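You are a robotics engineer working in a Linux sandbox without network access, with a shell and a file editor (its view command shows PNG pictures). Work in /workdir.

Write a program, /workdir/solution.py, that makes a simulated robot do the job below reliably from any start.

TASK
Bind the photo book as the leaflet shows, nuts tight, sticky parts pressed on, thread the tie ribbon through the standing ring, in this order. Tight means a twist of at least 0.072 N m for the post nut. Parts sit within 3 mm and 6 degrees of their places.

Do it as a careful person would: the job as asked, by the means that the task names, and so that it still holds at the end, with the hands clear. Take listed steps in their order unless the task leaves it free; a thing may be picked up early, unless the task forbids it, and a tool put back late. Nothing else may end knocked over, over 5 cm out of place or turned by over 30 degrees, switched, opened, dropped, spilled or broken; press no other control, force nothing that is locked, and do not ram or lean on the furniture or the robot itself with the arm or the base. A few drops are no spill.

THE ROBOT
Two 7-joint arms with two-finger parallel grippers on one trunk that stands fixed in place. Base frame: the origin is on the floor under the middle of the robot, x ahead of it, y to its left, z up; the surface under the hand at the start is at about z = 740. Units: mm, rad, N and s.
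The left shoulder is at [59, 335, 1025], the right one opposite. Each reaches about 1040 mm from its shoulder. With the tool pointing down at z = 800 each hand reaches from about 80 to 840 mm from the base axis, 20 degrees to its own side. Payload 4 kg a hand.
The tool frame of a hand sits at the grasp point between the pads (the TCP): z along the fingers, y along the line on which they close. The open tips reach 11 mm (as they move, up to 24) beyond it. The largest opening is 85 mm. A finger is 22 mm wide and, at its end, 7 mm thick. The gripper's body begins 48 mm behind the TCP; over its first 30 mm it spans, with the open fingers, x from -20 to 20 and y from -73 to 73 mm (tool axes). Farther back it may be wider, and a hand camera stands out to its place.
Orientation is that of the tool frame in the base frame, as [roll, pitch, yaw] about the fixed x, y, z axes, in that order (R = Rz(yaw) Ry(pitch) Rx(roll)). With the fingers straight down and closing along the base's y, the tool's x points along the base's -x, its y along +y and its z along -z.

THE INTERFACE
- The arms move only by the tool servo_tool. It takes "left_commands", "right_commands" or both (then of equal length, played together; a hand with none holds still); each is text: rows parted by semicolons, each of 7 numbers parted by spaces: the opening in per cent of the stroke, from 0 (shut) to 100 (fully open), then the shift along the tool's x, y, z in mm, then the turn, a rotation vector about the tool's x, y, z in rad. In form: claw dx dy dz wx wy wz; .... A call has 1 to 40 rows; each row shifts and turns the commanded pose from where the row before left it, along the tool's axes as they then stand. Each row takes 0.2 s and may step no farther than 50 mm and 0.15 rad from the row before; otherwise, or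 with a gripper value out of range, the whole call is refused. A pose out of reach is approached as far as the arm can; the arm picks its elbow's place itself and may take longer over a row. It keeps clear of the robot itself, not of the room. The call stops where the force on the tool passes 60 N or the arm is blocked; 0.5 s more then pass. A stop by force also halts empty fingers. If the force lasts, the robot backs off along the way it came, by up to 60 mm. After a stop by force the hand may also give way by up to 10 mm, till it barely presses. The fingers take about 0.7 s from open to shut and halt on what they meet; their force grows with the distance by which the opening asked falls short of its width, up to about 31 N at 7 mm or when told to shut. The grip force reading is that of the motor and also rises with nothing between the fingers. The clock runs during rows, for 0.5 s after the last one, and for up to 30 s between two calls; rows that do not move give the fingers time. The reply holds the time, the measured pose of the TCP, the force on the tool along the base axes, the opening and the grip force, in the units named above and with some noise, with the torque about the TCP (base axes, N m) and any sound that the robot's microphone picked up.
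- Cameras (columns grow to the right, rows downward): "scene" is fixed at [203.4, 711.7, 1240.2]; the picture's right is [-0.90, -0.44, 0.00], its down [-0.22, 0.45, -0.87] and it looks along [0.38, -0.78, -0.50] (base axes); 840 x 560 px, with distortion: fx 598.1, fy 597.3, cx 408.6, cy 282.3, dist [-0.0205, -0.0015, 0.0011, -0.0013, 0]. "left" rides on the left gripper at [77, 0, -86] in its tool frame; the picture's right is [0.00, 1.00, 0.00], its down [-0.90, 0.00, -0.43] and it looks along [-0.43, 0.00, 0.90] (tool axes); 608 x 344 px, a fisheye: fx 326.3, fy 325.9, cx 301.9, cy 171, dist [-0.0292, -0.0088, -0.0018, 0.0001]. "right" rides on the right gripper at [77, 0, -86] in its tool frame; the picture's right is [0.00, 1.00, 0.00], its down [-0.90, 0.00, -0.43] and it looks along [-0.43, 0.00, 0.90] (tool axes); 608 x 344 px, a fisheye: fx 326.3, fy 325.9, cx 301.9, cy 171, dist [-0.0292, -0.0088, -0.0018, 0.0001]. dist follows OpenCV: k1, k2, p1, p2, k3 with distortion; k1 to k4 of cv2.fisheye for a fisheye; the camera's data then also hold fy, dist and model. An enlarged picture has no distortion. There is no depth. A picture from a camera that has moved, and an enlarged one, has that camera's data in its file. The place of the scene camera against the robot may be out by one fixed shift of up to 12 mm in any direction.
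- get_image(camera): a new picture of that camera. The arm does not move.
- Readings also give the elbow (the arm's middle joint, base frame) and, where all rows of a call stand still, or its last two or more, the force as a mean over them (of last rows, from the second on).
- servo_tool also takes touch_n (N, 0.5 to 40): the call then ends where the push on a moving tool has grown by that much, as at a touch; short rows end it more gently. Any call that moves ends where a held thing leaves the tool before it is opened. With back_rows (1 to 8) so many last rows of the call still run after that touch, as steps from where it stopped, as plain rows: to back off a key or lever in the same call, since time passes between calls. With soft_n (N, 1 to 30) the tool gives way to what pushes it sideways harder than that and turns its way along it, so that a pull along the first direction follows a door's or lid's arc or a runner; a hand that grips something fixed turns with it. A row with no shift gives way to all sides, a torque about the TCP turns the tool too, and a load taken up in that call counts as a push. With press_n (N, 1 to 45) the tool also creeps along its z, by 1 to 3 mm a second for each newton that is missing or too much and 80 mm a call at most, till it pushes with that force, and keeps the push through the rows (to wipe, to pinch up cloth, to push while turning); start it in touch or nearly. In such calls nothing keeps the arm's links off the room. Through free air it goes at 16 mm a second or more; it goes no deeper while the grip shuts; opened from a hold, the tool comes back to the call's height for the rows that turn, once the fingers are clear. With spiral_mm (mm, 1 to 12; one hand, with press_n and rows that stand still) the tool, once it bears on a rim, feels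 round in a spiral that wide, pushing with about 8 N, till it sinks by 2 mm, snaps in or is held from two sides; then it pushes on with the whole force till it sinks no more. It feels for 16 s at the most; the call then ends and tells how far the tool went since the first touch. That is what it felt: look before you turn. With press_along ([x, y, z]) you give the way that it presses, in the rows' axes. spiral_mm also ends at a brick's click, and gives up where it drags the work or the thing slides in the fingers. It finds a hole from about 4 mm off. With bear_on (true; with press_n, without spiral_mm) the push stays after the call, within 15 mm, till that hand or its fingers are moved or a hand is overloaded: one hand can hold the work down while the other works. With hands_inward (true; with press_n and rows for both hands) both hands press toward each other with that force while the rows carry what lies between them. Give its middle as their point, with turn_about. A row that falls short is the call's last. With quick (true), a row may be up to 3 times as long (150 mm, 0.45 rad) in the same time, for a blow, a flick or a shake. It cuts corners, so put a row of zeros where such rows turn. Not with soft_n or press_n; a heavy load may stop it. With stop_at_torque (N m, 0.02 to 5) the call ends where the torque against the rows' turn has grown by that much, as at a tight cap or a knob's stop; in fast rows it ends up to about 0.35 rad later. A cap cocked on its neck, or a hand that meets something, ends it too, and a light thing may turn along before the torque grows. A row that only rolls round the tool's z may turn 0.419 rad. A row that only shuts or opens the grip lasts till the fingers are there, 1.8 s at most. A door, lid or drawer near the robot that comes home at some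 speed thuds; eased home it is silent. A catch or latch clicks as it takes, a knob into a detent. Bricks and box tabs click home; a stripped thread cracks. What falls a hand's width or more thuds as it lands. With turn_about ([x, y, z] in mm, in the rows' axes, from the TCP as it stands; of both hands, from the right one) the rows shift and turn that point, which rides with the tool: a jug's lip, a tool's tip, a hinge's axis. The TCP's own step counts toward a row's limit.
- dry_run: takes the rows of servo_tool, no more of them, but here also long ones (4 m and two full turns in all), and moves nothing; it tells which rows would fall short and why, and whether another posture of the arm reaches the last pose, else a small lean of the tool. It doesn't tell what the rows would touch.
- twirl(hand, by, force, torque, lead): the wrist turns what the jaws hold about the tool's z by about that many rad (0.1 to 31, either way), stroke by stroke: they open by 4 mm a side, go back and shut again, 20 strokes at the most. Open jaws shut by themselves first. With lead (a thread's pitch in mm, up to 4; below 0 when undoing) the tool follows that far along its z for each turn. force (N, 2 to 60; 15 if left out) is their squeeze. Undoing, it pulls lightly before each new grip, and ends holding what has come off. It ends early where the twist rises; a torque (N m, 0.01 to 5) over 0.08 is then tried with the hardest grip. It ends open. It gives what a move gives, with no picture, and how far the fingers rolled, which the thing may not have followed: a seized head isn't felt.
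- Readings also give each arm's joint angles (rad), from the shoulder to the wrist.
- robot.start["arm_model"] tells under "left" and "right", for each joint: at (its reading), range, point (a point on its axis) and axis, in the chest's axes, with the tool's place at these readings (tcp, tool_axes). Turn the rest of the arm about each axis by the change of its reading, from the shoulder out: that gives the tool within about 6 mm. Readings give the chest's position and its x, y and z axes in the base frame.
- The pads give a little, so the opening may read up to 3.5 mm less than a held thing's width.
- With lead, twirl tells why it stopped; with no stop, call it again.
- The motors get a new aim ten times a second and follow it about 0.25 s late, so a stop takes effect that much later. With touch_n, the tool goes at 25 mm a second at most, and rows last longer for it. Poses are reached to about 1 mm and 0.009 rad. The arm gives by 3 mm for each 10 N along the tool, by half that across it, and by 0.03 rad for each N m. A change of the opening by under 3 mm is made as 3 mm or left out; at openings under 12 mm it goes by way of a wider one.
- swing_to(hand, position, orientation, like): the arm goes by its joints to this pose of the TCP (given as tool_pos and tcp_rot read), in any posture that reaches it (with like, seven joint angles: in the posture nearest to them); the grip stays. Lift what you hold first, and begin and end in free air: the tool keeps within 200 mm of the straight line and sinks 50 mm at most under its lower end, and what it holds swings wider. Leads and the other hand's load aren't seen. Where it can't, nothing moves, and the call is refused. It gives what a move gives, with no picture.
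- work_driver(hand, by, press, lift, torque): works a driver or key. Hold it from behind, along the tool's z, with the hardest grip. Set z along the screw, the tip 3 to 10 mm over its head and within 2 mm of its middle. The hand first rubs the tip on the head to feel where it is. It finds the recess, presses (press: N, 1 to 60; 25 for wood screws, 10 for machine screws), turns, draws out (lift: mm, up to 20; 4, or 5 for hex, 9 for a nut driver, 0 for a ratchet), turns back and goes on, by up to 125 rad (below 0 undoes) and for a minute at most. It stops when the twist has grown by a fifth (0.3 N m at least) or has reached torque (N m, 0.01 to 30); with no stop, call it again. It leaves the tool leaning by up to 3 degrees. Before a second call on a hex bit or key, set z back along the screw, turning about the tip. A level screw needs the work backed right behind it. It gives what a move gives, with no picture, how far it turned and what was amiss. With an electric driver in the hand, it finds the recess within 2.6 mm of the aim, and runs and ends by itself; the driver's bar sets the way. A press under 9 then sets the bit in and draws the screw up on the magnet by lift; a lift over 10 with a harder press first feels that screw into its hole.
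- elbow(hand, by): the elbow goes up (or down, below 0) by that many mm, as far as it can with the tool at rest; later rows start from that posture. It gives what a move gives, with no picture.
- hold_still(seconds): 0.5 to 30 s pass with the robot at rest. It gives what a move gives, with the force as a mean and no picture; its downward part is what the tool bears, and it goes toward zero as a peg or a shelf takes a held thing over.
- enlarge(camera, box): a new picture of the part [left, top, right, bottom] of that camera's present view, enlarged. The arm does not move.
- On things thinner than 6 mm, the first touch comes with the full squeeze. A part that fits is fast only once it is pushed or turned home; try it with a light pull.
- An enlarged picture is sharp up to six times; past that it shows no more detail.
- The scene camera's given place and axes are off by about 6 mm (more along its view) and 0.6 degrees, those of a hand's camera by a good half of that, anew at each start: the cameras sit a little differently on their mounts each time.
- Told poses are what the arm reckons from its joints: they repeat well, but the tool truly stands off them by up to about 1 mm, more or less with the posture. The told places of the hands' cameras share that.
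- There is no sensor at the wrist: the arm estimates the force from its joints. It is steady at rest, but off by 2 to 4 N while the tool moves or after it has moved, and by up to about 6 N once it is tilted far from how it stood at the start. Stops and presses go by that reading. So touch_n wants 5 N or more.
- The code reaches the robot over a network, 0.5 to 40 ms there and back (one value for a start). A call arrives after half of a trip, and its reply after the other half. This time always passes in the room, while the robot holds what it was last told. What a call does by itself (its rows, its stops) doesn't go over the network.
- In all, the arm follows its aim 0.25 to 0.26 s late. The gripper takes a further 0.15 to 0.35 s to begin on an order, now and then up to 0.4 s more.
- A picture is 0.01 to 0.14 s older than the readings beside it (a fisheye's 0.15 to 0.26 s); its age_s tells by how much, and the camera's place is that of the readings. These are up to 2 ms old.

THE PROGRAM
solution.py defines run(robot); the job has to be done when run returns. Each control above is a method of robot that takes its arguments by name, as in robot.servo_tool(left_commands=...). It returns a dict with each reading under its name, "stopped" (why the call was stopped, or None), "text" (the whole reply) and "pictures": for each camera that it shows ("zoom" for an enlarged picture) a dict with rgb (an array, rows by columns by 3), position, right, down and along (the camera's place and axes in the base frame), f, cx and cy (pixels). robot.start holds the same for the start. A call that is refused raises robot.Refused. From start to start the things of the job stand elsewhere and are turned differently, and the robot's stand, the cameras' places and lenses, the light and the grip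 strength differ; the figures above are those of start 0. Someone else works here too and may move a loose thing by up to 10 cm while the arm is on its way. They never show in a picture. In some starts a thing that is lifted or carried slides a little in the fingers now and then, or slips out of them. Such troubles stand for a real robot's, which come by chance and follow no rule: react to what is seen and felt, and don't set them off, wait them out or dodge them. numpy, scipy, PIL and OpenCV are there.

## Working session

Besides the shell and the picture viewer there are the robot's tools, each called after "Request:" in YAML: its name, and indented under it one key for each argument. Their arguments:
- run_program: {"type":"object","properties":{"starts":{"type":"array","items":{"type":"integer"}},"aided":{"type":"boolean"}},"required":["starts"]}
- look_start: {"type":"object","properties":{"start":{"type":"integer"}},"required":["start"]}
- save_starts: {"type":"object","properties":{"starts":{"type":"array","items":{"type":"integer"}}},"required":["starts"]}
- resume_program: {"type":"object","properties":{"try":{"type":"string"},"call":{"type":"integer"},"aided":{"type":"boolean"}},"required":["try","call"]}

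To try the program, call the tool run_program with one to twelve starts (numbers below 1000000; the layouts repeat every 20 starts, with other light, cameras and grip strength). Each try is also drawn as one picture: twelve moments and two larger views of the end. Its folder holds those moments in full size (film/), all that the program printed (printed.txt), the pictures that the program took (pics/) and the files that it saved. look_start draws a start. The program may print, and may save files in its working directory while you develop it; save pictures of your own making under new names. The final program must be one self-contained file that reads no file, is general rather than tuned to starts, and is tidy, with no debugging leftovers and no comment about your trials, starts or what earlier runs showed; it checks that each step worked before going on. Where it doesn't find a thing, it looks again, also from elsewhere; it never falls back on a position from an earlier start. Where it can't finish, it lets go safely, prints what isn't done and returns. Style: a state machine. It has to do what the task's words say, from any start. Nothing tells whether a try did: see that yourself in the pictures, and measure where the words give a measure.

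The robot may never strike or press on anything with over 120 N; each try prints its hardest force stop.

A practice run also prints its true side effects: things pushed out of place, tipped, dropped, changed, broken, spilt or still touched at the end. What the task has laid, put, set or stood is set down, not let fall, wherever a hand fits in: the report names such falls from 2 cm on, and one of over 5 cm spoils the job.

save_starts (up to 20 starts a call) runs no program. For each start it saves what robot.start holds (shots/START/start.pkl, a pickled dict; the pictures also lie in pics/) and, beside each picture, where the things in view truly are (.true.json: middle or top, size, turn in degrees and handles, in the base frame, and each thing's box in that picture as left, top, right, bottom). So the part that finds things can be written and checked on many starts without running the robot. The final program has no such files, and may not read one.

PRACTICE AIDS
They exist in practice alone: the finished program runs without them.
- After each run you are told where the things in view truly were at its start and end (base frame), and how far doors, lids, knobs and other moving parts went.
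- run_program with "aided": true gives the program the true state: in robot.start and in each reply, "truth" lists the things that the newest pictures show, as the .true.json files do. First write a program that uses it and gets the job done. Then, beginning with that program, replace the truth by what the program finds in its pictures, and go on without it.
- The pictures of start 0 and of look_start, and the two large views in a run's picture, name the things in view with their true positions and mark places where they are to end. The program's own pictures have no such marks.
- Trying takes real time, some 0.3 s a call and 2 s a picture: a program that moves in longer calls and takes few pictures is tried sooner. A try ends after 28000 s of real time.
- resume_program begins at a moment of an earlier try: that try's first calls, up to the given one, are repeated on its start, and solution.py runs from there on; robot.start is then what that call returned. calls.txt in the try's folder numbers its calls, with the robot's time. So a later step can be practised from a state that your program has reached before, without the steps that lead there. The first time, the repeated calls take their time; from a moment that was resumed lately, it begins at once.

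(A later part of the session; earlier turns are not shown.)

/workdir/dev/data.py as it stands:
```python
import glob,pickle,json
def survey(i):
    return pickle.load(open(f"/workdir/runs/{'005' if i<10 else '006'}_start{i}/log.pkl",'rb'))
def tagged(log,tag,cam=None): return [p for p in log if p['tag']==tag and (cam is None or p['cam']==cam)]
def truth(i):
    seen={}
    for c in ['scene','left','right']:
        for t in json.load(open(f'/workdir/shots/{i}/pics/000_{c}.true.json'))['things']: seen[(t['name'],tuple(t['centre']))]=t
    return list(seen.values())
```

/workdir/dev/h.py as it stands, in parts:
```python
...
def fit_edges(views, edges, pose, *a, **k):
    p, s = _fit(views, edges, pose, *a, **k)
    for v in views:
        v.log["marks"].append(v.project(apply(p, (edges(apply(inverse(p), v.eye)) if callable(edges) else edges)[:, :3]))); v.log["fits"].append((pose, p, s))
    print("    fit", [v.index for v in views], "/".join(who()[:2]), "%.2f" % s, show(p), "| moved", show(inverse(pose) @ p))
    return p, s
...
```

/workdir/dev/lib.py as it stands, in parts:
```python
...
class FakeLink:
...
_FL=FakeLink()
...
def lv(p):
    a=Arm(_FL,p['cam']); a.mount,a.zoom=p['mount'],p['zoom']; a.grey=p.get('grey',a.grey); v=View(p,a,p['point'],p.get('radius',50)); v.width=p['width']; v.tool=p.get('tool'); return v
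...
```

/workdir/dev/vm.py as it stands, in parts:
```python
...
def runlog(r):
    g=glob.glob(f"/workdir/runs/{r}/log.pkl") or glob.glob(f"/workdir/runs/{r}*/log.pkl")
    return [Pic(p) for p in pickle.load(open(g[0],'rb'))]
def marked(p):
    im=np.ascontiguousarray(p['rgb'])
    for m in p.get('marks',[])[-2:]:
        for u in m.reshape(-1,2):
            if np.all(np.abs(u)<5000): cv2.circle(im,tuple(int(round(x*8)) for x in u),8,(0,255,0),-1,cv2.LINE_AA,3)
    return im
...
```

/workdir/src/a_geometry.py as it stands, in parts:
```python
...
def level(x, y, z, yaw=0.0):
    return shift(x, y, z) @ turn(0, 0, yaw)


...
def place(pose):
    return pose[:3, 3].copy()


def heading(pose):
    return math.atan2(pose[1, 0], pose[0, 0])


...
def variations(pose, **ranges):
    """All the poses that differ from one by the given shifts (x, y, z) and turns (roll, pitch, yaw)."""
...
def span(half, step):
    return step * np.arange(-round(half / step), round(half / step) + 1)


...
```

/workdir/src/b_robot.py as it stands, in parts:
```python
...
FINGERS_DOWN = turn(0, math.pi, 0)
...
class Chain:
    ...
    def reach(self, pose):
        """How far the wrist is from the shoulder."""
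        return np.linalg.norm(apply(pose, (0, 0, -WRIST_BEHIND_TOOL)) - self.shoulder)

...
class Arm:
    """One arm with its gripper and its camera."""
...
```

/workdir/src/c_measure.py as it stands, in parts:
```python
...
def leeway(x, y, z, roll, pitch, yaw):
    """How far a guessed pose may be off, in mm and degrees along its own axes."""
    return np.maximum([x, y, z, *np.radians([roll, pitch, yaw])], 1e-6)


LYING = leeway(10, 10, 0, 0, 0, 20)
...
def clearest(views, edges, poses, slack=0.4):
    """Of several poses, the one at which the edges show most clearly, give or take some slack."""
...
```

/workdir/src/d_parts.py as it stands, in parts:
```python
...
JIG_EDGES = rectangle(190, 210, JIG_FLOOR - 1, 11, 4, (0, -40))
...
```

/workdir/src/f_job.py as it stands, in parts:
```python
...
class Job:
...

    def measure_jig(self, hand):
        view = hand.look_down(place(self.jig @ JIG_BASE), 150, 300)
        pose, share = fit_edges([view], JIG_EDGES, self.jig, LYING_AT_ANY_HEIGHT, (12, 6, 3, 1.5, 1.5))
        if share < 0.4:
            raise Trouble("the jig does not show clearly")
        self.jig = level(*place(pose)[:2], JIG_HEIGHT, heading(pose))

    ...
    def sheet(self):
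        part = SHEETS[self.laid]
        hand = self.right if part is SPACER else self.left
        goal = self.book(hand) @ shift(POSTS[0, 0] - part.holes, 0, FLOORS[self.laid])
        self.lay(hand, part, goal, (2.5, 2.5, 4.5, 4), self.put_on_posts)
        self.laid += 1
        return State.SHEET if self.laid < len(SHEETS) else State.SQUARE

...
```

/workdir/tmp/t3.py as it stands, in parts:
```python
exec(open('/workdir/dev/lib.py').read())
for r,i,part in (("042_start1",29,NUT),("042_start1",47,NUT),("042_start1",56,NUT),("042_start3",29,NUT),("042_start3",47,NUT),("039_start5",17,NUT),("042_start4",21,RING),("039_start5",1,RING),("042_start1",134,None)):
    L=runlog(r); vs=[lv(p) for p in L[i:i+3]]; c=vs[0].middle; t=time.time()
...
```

View /workdir/tmp/a.png

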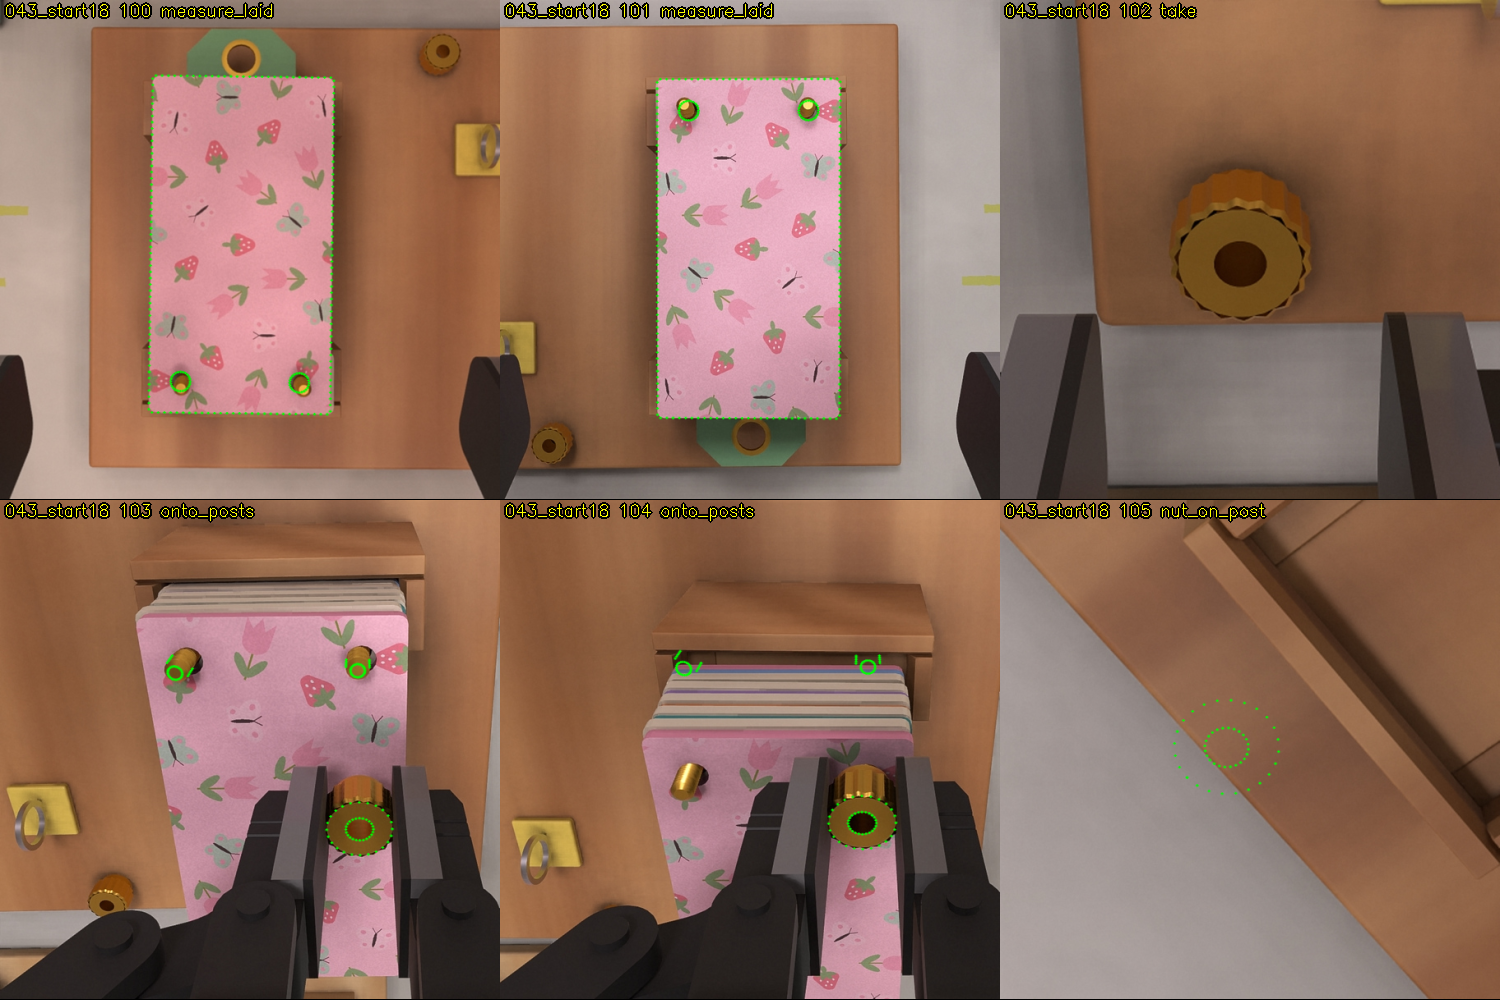

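```bash
cd /workdir; cat runs/043_start18/printed.txt | cut -c1-300 | head; python dev/vm.py 043_start18 3 500 49 53 54 108 109 110; python -c "
from PIL import Image
a=Image.open('runs/043_start18/film.png'); print(a.size)"
```

```text
(1280, 1000)
```

View /workdir/tmp/a.png

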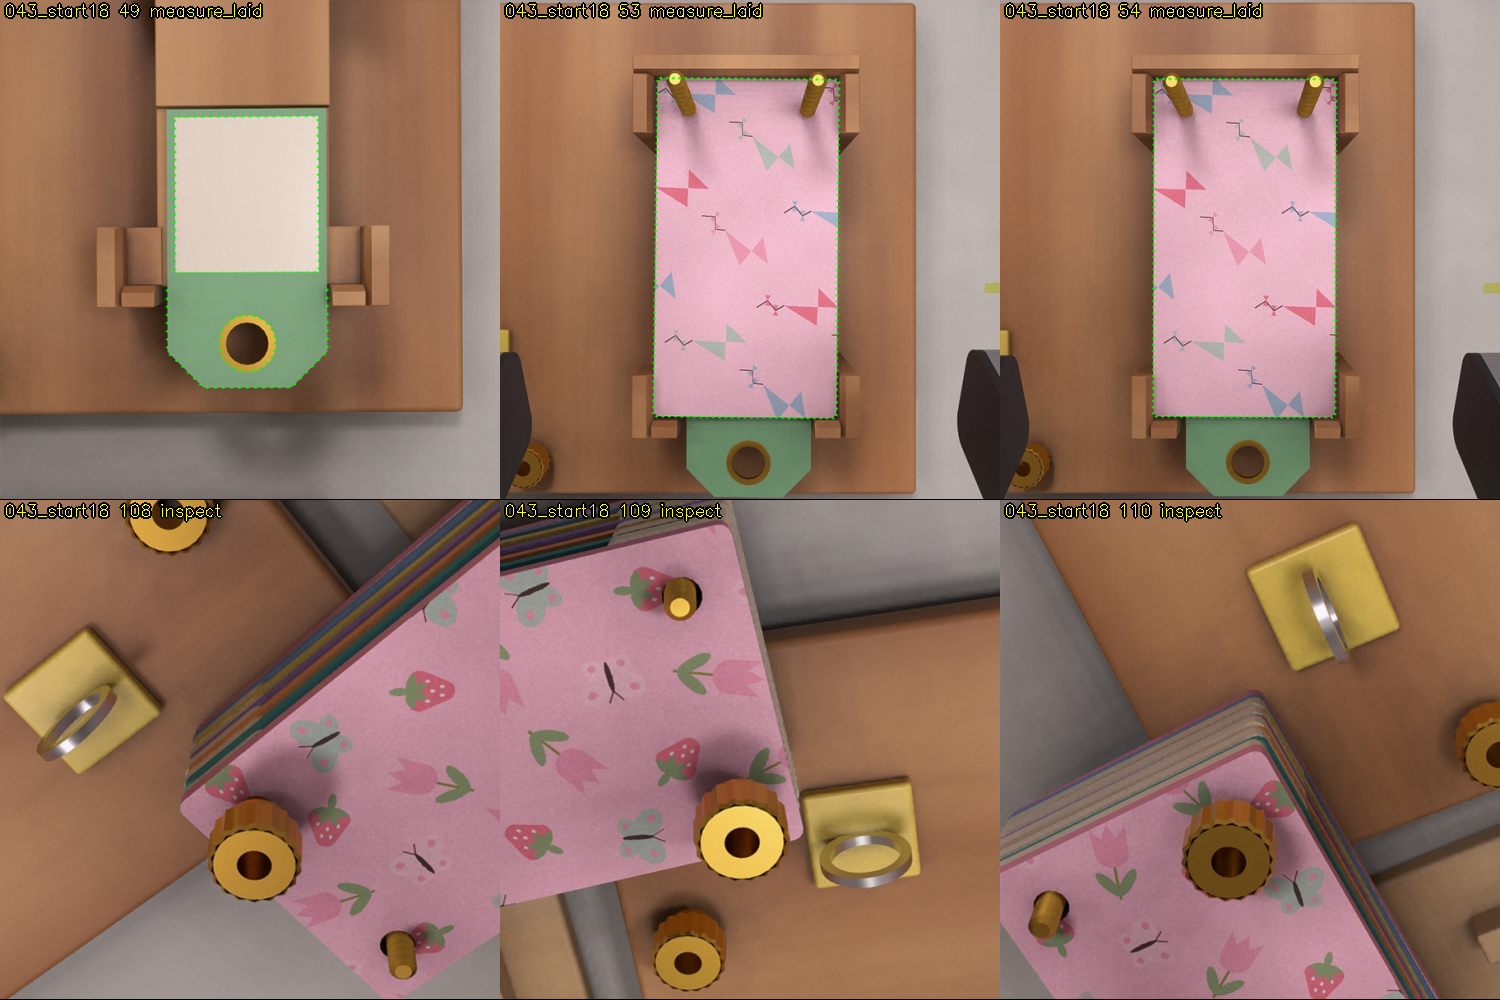

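View /workdir/runs/043_start18/film.png

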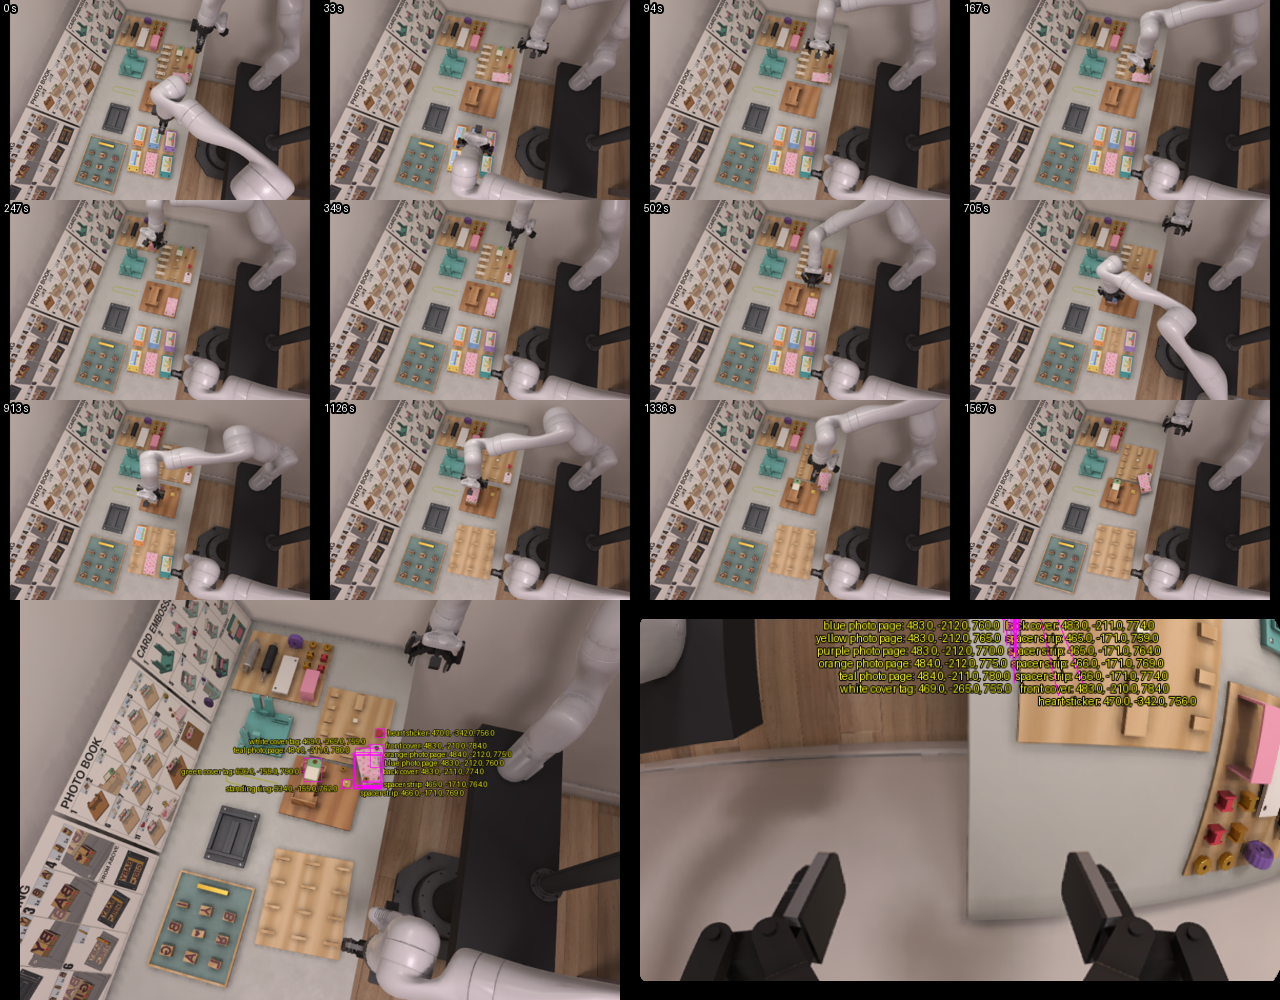

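```bash
cd /workdir; for s in 1 5; do echo "#### $s"; awk '/^==/{p=($3=="RING"); n+=p} p&&n<=2' runs/043_start$s/out.txt | cut -c1-175 | head -24; done; echo; awk '/^==/{p=($3=="HEART"||$3=="WHITE_TAG")} p' runs/043_start1/out.txt | cut -c1-175 | head -30;  awk '/^==/{p=($3=="HEART")} p' runs/043_start4/out.txt | cut -c1-175 | head -10; python dev/vm.py 043_start1 3 500 142 143 144 && cp tmp/a.png tmp/b.png;  python - <<'E'
import sys; sys.path.insert(0,'/workdir/dev')
from vm import *
ims=[];lab=[]
for r,ids in (('043_start1',[142,143,144]),('043_start4',[128,129,130])):
    L=runlog(r)
    for i in ids: ims.append(marked(L[i])); lab.append(f"{r} {i} {L[i]['tag']}")
sheet(ims,'/workdir/tmp/a.png',3,500,lab)
E
```

```text
#### 1
== 29 RING call 977 t 1947.8 pic 142 laid 11 fail 0
    jaws right t 1960.8 [432.1 -86.2 780.7] F [-0.2, -1.4, 1.7] w 2.0 g 29.8
    STOP play/go/lower/push touch [536.7, -78.7, 851.0] [0.1, -1.5, 3.3]
    push right t 1990.8 [536.7 -78.7 850.7] F [-2.6, -2.9, 23.7] w 2.0 g 29.6
    jaws right t 1993.5 [536.3 -78.7 851. ] F [0.2, -0.8, 1.9] w 15.9 g 0.0
While sticking on the standing ring: the right arm does not reach its goal.
    jaws right t 1997.2 [535.7 -79.7 882.4] F [-0.8, -0.7, 0.7] w 24.0 g 0.1
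== 30 RING call 1013 t 1998.9 pic 144 laid 11 fail 1
    body [149, 150, 151] measure_ring/inspect 0.83 [536.1 -79.9 822.9] rpy [  -0.1   -4.5 -178.8] tilt 4 0.4s
    hind [149, 150, 151] best 0 [1.6 1.6 1.6 1.6] 2.0s
    jaws right t 2088.2 [539.2 -79.3 855.1] F [0.3, -0.5, 2.6] w 2.0 g 30.2
    STOP play/go/lower/set_down touch [432.6, -85.7, 784.0] [-0.8, -0.3, 2.5]
    jaws right t 2097.9 [432.6 -85.7 784. ] F [-0.9, -0.4, 2.2] w 15.9 g 0.1
    body [153, 154, 155] measure_ring/inspect 0.84 [432.4 -85.9 752.8] rpy [   1.1    0.4 -179.8] tilt 1 0.4s
    jaws right t 2144.9 [432.6 -86.  781.2] F [0.5, -1.2, 1.1] w 2.0 g 29.6
    STOP play/go/lower/push touch [537.0, -77.7, 851.5] [-0.5, 0.1, 2.0]
    push right t 2169.2 [536.9 -77.9 851.3] F [-3.7, -1.5, 24.0] w 2.0 g 29.8
    jaws right t 2172.0 [536.3 -78.1 851.5] F [-0.6, 0.3, 1.3] w 15.9 g 0.0
While sticking on the standing ring: the right arm does not reach its goal.
    jaws right t 2175.6 [535.5 -78.2 882.6] F [-0.9, -0.3, 0.0] w 24.0 g 0.1
#### 5
== 31 RING call 1051 t 2108.2 pic 151 laid 11 fail 0
    jaws right t 2121.3 [ 533.2 -136.3  781.6] F [-1.1, 0.1, 0.1] w 2.0 g 37.4
    STOP play/go/lower/push touch [635.7, -129.5, 852.1] [-1.5, 0.1, 0.9]
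    push right t 2153.7 [ 635.7 -129.4  851.1] F [-0.7, 0.6, 23.1] w 2.0 g 37.0
    jaws right t 2156.4 [ 635.5 -129.5  851.8] F [-1.7, 0.3, -0.3] w 15.8 g 0.1
While sticking on the standing ring: the right arm does not reach its goal.
    jaws right t 2160.0 [ 633.  -131.4  880.4] F [-1.0, -0.3, 0.1] w 24.1 g 0.0
== 32 RING call 1089 t 2161.7 pic 153 laid 11 fail 1
    body [158, 159, 160] measure_ring/inspect 0.74 [ 635.2 -128.9  823.5] rpy [-0.7 -4.8 90.7] tilt 5 0.4s
    hind [158, 159, 160] best 0 [1.8 1.8 1.9 1.9] 2.0s
    jaws right t 2249.7 [ 634.8 -131.1  855.2] F [-0.7, 0.9, 1.4] w 2.0 g 37.0
    STOP play/go/lower/set_down touch [533.0, -136.0, 785.6] [-0.3, 0.0, 1.3]
    jaws right t 2259.8 [ 532.3 -136.1  785.1] F [-0.9, -0.2, -0.9] w 15.8 g 0.1
    body [162, 163, 164] measure_ring/inspect 0.96 [ 525.9 -136.7  752.6] rpy [ 0.2  0.4 88. ] tilt 0 0.4s
    jaws right t 2306.4 [ 525.9 -137.3  780.6] F [-0.5, 1.1, 1.7] w 2.0 g 37.4
    STOP play/go/lower/push touch [634.9, -129.6, 851.2] [0.1, 0.9, 1.2]
    push right t 2332.9 [ 635.  -129.7  850.8] F [-2.2, -0.1, 23.7] w 2.0 g 37.5
    jaws right t 2335.0 [ 635.6 -129.8  850.3] F [-0.9, -1.0, -1.4] w 15.8 g 0.0
While sticking on the standing ring: the right arm does not reach its goal.
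    jaws right t 2338.6 [ 631.6 -131.   879.5] F [-1.2, 0.9, -0.1] w 24.1 g 0.0

== 27 HEART call 858 t 1769.8 pic 128 laid 11 fail 0
    fit [128] measure_laid/in_place 0.73 [536.  -44.4 818.1] rpy [ -0.1  -0.4 -89.3] | moved [-0.1 -0.3 -0.1] rpy [-0.1 -0.4 -0.5]
    off [-1.1  0.7 -0.1] rpy [-0.1 -0.4  0.9]
    fit [129] inspect/find 0.95 [ 351.7 -305.8  753.3] rpy [  0.    0.  -88.8] | moved [0.  0.3 1.3] rpy [0.  0.  0.5]
    fit [130] confirm/take 1.00 [ 351.6 -306.5  753.3] rpy [  0.   -0.  -89.5] | moved [ 0.8 -0.1  0. ] rpy [ 0.  -0.  -0.6]
    jaws right t 1791.5 [ 351.5 -306.6  778.2] F [0.1, -1.5, 1.5] w 25.6 g 20.4
    fit [131] regauge/put_on_cover 0.86 [535.7 -33.9 836.2] rpy [  0.   -0.1 -89.5] | moved [-0.  -0.7 -0.2] rpy [ 0.  -0.1 -0. ]
    jaws right t 1804.3 [536.7 -33.3 846.8] F [0.4, -1.3, 0.8] w 31.6 g 0.0
    fit [132] measure_laid/in_place 1.00 [536.4 -33.  820.6] rpy [ -0.   -0.  -89.2] | moved [-0.4  0.5 -0.5] rpy [-0.  -0.  -1.3]
    off [-0.4  0.5 -0.5] rpy [-0.  -0.   0.1]
    STOP play/go/lower/push touch [538.6, -32.6, 848.8] [-0.4, -0.8, 2.7]
    push right t 1834.2 [538.7 -32.6 848.3] F [-1.6, -2.8, 23.5] w 0.0 g 24.6
    fit [133] measure_laid/in_place 1.00 [536.3 -33.3 820.3] rpy [ -0.  -0. -89.] | moved [-0.1  0.4 -0.7] rpy [-0.  -0.  -1.2]
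    off [-0.1  0.4 -0.7] rpy [-0.  -0.   0.2]
== 28 WHITE_TAG call 912 t 1840.6 pic 134 laid 11 fail 0
    fit [134] inspect/find 0.87 [ 349.2 -228.8  754.3] rpy [  0.   -0.  -88.9] | moved [0.4 0.3 2.3] rpy [ 0.  -0.   0.5]
    fit [135, 136, 137] measure_flat/inspect 0.89 [ 349.  -228.6  754.3] rpy [ -0.    0.1 -88.9] | moved [-0.2  0.2  0.1] rpy [-0.   0.1  0.5]
    hind [135, 136, 137] best 0 [-0.   0.8  0.8] 3.7s
    fit [138] confirm/take 0.91 [ 349.4 -228.9  754.3] rpy [ -0.    0.1 -88.9] | moved [0.3 0.4 0. ] rpy [ 0. -0. -0.]
    jaws right t 1899.5 [ 350.1 -251.6  774.5] F [-0.2, -1.0, 1.3] w 40.0 g 21.1
    fit [139] regauge/put_on_cover 0.87 [536.6 -89.1 836.5] rpy [ -0.2  -0.2 -89.4] | moved [-0.1  0.3 -0.1] rpy [ 0.  -0.2 -0.1]
    jaws right t 1912.1 [ 536.9 -111.7  841.6] F [-0.1, -1.7, 0.6] w 46.4 g 0.0
    fit [140] measure_laid/in_place 0.87 [536.5 -89.3 821.3] rpy [  0.   -0.8 -88.9] | moved [-0.1 -0.1  0.2] rpy [ 0.  -0.8  0.3]
    off [-0.1 -0.1  0.2] rpy [ 0.  -0.8  0.3]
    STOP play/go/lower/push touch [536.4, -76.0, 846.6] [0.3, -0.6, 1.8]
    push right t 1941.4 [536.5 -75.9 845.7] F [-1.7, -1.3, 23.1] w 0.0 g 24.8
    fit [141] measure_laid/in_place 0.89 [536.7 -89.3 821.6] rpy [  0.   -0.7 -88.8] | moved [-0.1  0.1  0.5] rpy [ 0.  -0.7  0.5]
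    off [-0.1  0.1  0.5] rpy [ 0.  -0.7  0.5]
== 27 HEART call 847 t 1758.4 pic 127 laid 11 fail 0
    fit [127] measure_laid/in_place 0.77 [583.4 -44.1 818.2] rpy [  0.1  -0.3 -90.4] | moved [-0.1 -0.5 -0. ] rpy [ 0.1 -0.3 -0.2]
    off [-0.1 -0.5 -0. ] rpy [ 0.1 -0.3 -0.2]
    fit [128] inspect/find 0.97 [ 405.2 -314.2  753.5] rpy [  0.  -0. -88.] | moved [0.  0.3 1.5] rpy [ 0.  -0.   1.3]
    fit [129] confirm/take 0.98 [ 405.3 -314.9  753.5] rpy [  0.   -0.  -88.5] | moved [0.7 0.1 0. ] rpy [ 0.  -0.  -0.4]
    jaws right t 1782.8 [ 405.3 -314.7  777.9] F [-0.2, 0.5, 0.2] w 25.6 g 18.8
    fit [130] regauge/put_on_cover 0.18 [582.6 -30.7 836.4] rpy [ -0.   -0.1 -90.2] | moved [-2.  -0.4 -0.3] rpy [ 0. -0.  0.]
While sticking on the heart: the heart has shifted in the fingers.
    STOP play/go/lower/set_down touch [405.6, -314.6, 777.5] [-0.3, -0.5, 1.6]
    jaws right t 1799.9 [ 405.7 -314.6  777.5] F [-0.1, -0.5, 1.0] w 35.6 g 0.1
```

View /workdir/tmp/a.png

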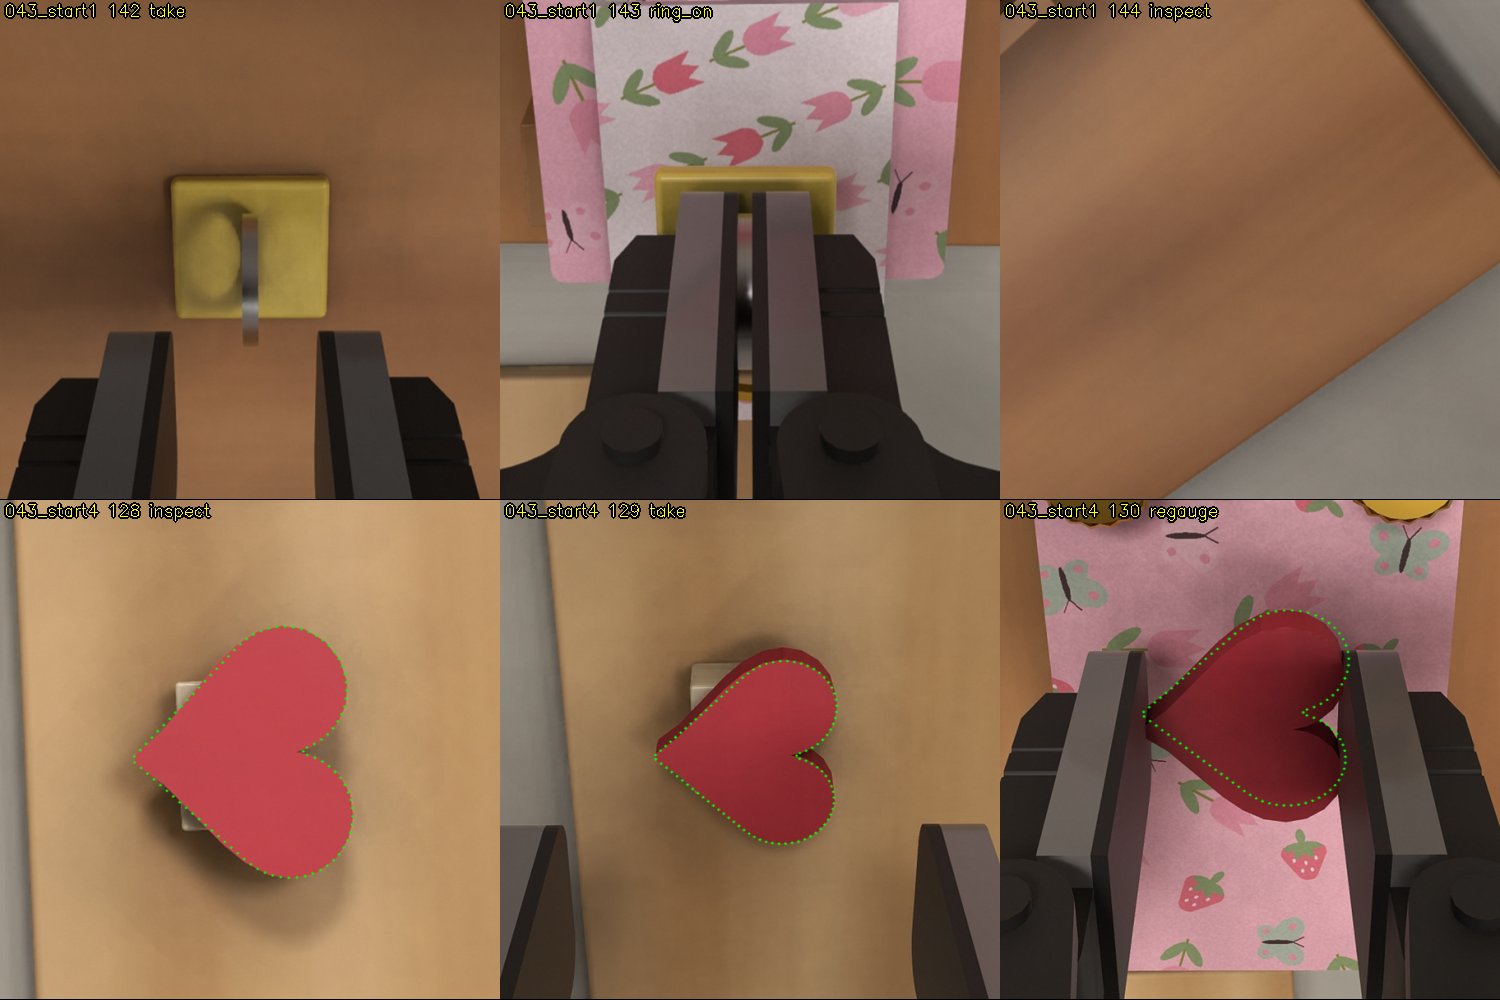

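```bash
cd /workdir
cat > tmp/j1.py <<'E'
exec(open('/workdir/dev/lib.py').read())
for r in ['043_start%d'%s for s in (1,2,4,5,7,18)]+['042_start1','042_start3']:
    try: L=runlog(r)
    except Exception as e: continue
    for i,p in enumerate(L):
        if p['tag']=='measure_jig' and p['fits']:
            v=lv(p); g,old,s0=p['fits'][0]
            pose=clearest([v],JIG_EDGES,variations(g,x=span(12,1.5),y=span(12,1.5),yaw=span(0.06,0.015)),1.5)
            pose,s=fit_edges([v],JIG_EDGES,pose,LYING,(3,2))
            pose,s=fit_edges([v],JIG_EDGES,pose,leeway(2,2,1,0,0,1),(1.5,1.5))
            print(r,i,'old %.2f'%s0,place(old),'new %.2f'%s,place(pose),'%.1f'%np.degrees(heading(pose)))
E
python tmp/j1.py; python dev/vm.py 043_start1 3 500 53 55 61
```

```text
043_start1 13 old 0.94 [535.16 -44.7  789.  ] new 0.95 [535.17 -44.72 789.11] -90.1
043_start1 44 old 0.91 [534.88 -44.66 789.2 ] new 0.91 [534.86 -44.65 789.23] -90.0
043_start1 50 old 0.90 [535.06 -44.73 789.05] new 0.90 [535.06 -44.75 789.11] -90.1
043_start1 54 old 0.90 [534.9  -44.53 789.25] new 0.90 [534.9  -44.53 789.28] -90.1
043_start1 62 old 0.91 [535.19 -44.9  789.05] new 0.92 [535.18 -44.89 789.08] -90.1
043_start2 13 old 0.95 [685.02 -45.28 789.55] new 0.95 [685.02 -45.27 789.57] -90.1
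043_start2 44 old 0.69 [687.38 -43.08 782.83] new 0.94 [685.09 -45.21 789.45] -90.1
043_start2 50 old 0.69 [687.37 -43.2  782.69] new 0.96 [685.12 -45.37 789.39] -90.1
043_start2 54 old 0.95 [685.15 -45.21 789.3 ] new 0.96 [685.14 -45.22 789.35] -90.1
043_start4 13 old 0.96 [584.52 -44.55 789.01] new 0.96 [584.52 -44.56 789.05] -90.3
043_start4 40 old 0.96 [584.74 -44.62 789.09] new 0.96 [584.74 -44.62 789.11] -90.3
043_start4 46 old 0.60 [587.26 -42.27 781.52] new 0.94 [584.56 -44.6  789.3 ] -90.3
043_start4 49 old 0.65 [587.25 -42.49 781.56] new 0.93 [584.65 -44.69 789.15] -90.3
043_start4 61 old 0.94 [584.53 -44.22 789.22] new 0.94 [584.53 -44.22 789.24] -90.3
043_start5 13 old 0.97 [634.97 -94.26 789.84] new 0.97 [634.97 -94.28 789.86] -89.7
043_start5 52 old 0.96 [634.92 -94.54 789.92] new 0.95 [634.92 -94.52 789.9 ] -89.6
043_start5 58 old 0.94 [635.   -94.45 789.87] new 0.94 [634.99 -94.44 789.91] -89.7
043_start7 13 old 0.95 [585.82 -96.2  789.87] new 0.96 [585.82 -96.21 789.87] -89.7
043_start7 44 old 0.96 [585.83 -96.12 789.89] new 0.95 [585.82 -96.11 789.89] -89.7
043_start7 50 old 0.67 [588.73 -93.82 782.09] new 0.92 [585.96 -96.25 789.82] -89.7
043_start7 53 old 0.67 [588.73 -93.91 781.74] new 0.91 [585.87 -96.4  789.97] -89.7
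043_start7 65 old 0.68 [588.82 -93.58 780.4 ] new 0.92 [585.55 -96.46 789.85] -89.7
043_start7 77 old 0.71 [589.34 -93.53 780.6 ] new 0.93 [586.09 -96.32 789.86] -89.8
043_start7 84 old 0.67 [588.89 -93.51 780.36] new 0.92 [585.69 -96.31 789.7 ] -89.7
043_start18 13 old 0.94 [635.9  -95.26 788.2 ] new 0.94 [635.91 -95.26 788.25] -90.0
043_start18 44 old 0.92 [636.38 -95.41 788.34] new 0.92 [636.37 -95.43 788.38] -90.0
043_start18 50 old 0.90 [636.1  -95.47 787.87] new 0.92 [636.08 -95.52 787.99] -90.0
042_start1 13 old 0.94 [534.73 -44.66 788.5 ] new 0.94 [534.72 -44.69 788.56] -90.1
042_start1 59 old 0.92 [534.87 -44.54 788.75] new 0.92 [534.87 -44.55 788.81] -90.1
042_start3 13 old 0.99 [584.18  55.99 790.15] new 0.99 [584.18  55.99 790.15] -90.0
042_start3 59 old 0.97 [584.    56.02 790.11] new 0.97 [583.99  56.02 790.11] -90.0
```

View /workdir/tmp/a.png

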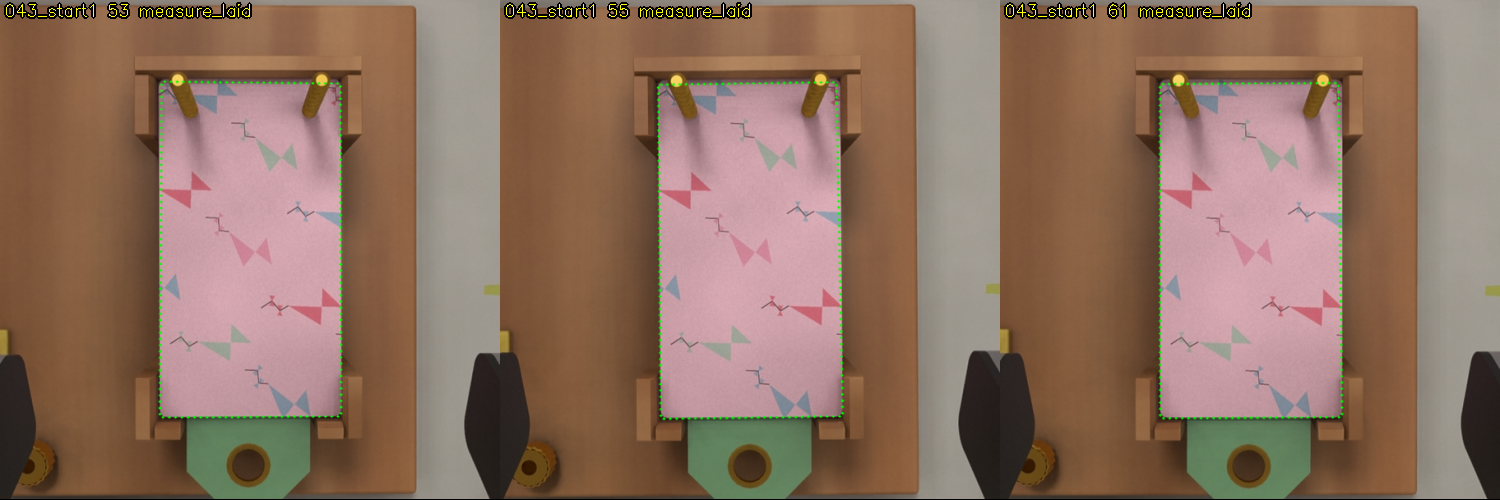

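```bash
cd /workdir; for d in runs/042_start* runs/043_start*; do awk -v d=$d '/^==/{p=($3=="SET_NUT")} p&&/jaws/{gsub(/[][]/," "); z=$7; h=$2} p&&/STOP.*onto_posts/{gsub(/[][,]/," "); print d,h,"sunk",z+76-$6}' $d/out.txt; done; grep -h SHORT runs/043_start2/out.txt | cut -c1-330; awk '/^==/{p=($3=="TIGHTEN_NUT")} p' runs/043_start1/out.txt | cut -c1-150 | head -14; cat > tmp/j2.py <<'E'
exec(open('/workdir/dev/lib.py').read())
print(_FL.readings['arm_model']['left']['range'])
for i in range(20):
    T={t['name']:t for t in truth(i)}
    j=[t for n,t in T.items() if 'jig' in n][0]
    l=FakeLink(i); A=[Arm(l,h) for h in ('left','right')]
    c=np.array(j.get('centre',j.get('top')))
    post=np.array([c[0]+40+19,c[1]+44,854.])
    print(i,c,[round(a.chain.reach(level(*post)@FINGERS_DOWN)) for a in A],A[0].chain.shoulder)
E
python tmp/j2.py
```

```text
runs/042_start1 right sunk 2.6
runs/042_start3 left sunk 2.7
runs/043_start1 right sunk 2.5
runs/043_start1 right sunk 2.7
runs/043_start18 right sunk 2.8
runs/043_start4 left sunk 2.7
runs/043_start5 right sunk 2.7
    SHORT play/go/move/carry left hand out of reach, approached as far as the arm can: row 8 (row 8: joint 4 at its end (1 is at the shoulder); short by 17.0 mm and 0.0 rad)
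    SHORT play/go/let_go/recover left hand out of reach, approached as far as the arm can: row 4 (row 4: joint 4 at its end (1 is at the shoulder); short by 8.0 mm and 0.0 rad)
== 24 TIGHTEN_NUT call 794 t 1308.9 pic 120 laid 11 fail 0
    twirl 7.505 [553.3, -1.1, 851.1] [-0.1, -0.4, -0.3] [0.2, -0.01, -0.11] 22.8
    twirl 7.505 [553.6, -0.6, 850.8] [-0.4, 0.3, 0.6] [0.02, -0.16, 0.05] 22.8
    twirl 7.505 [553.2, -0.4, 849.5] [-0.8, -0.7, 0.4] [0.21, -0.08, 0.06] 22.8
    twirl 7.505 [554.7, -1.2, 848.3] [-0.5, 0.1, 0.6] [0.11, -0.03, 0.02] 22.8
    twirl 7.505 [554.5, -0.7, 847.6] [-0.9, -1.1, 0.4] [0.19, -0.12, -0.02] 22.8
    STOP tighten_nut the twist at the wrist rose to the torque asked for [554.6, -0.6, 847.8] [-0.6, -0.7, 1.2]
    twirl 0.209 [554.6, -0.6, 847.8] [-0.6, -0.7, 1.2] [0.25, -0.05, 0.1] 22.8
    fit [120, 121, 122] upright_nut/nut_on_post 0.96 [554.   -1.1 821.2] rpy [  0.   -0.  -90.1] | moved [ 0.1  0.2 -0.1] rpy [ 0. -0. -0.]
== 26 TIGHTEN_NUT call 834 t 1550.7 pic 125 laid 11 fail 0
    twirl 7.505 [516.3, -1.1, 850.6] [0.2, 0.6, 1.2] [0.04, 0.0, -0.12] 22.4
    twirl 7.505 [516.5, -1.6, 850.3] [-0.2, -0.3, 0.4] [0.17, -0.08, -0.01] 22.4
    twirl 7.505 [517.0, -0.6, 850.2] [-0.4, -0.1, 1.4] [0.11, -0.08, -0.06] 22.4
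    twirl 7.505 [516.3, -1.4, 848.4] [-0.6, -0.4, 1.0] [0.16, -0.09, 0.07] 22.4
[[-3.05433, 3.05433], [-2.19911, 2.19911], [-3.05433, 3.05433], [0.03491, 2.53073], [-3.05433, 3.05433], [-2.04204, 2.04204], [-3.05433, 3.05433]]Traceback (most recent call last):
  File "/workdir/tmp/j2.py", line 5, in <module>
    j=[t for n,t in T.items() if 'jig' in n][0]
      ~~~~~~~~~~~~~~~~~~~~~~~~~~~~~~~~~~~~~~^^^
IndexError: list index out of range
```

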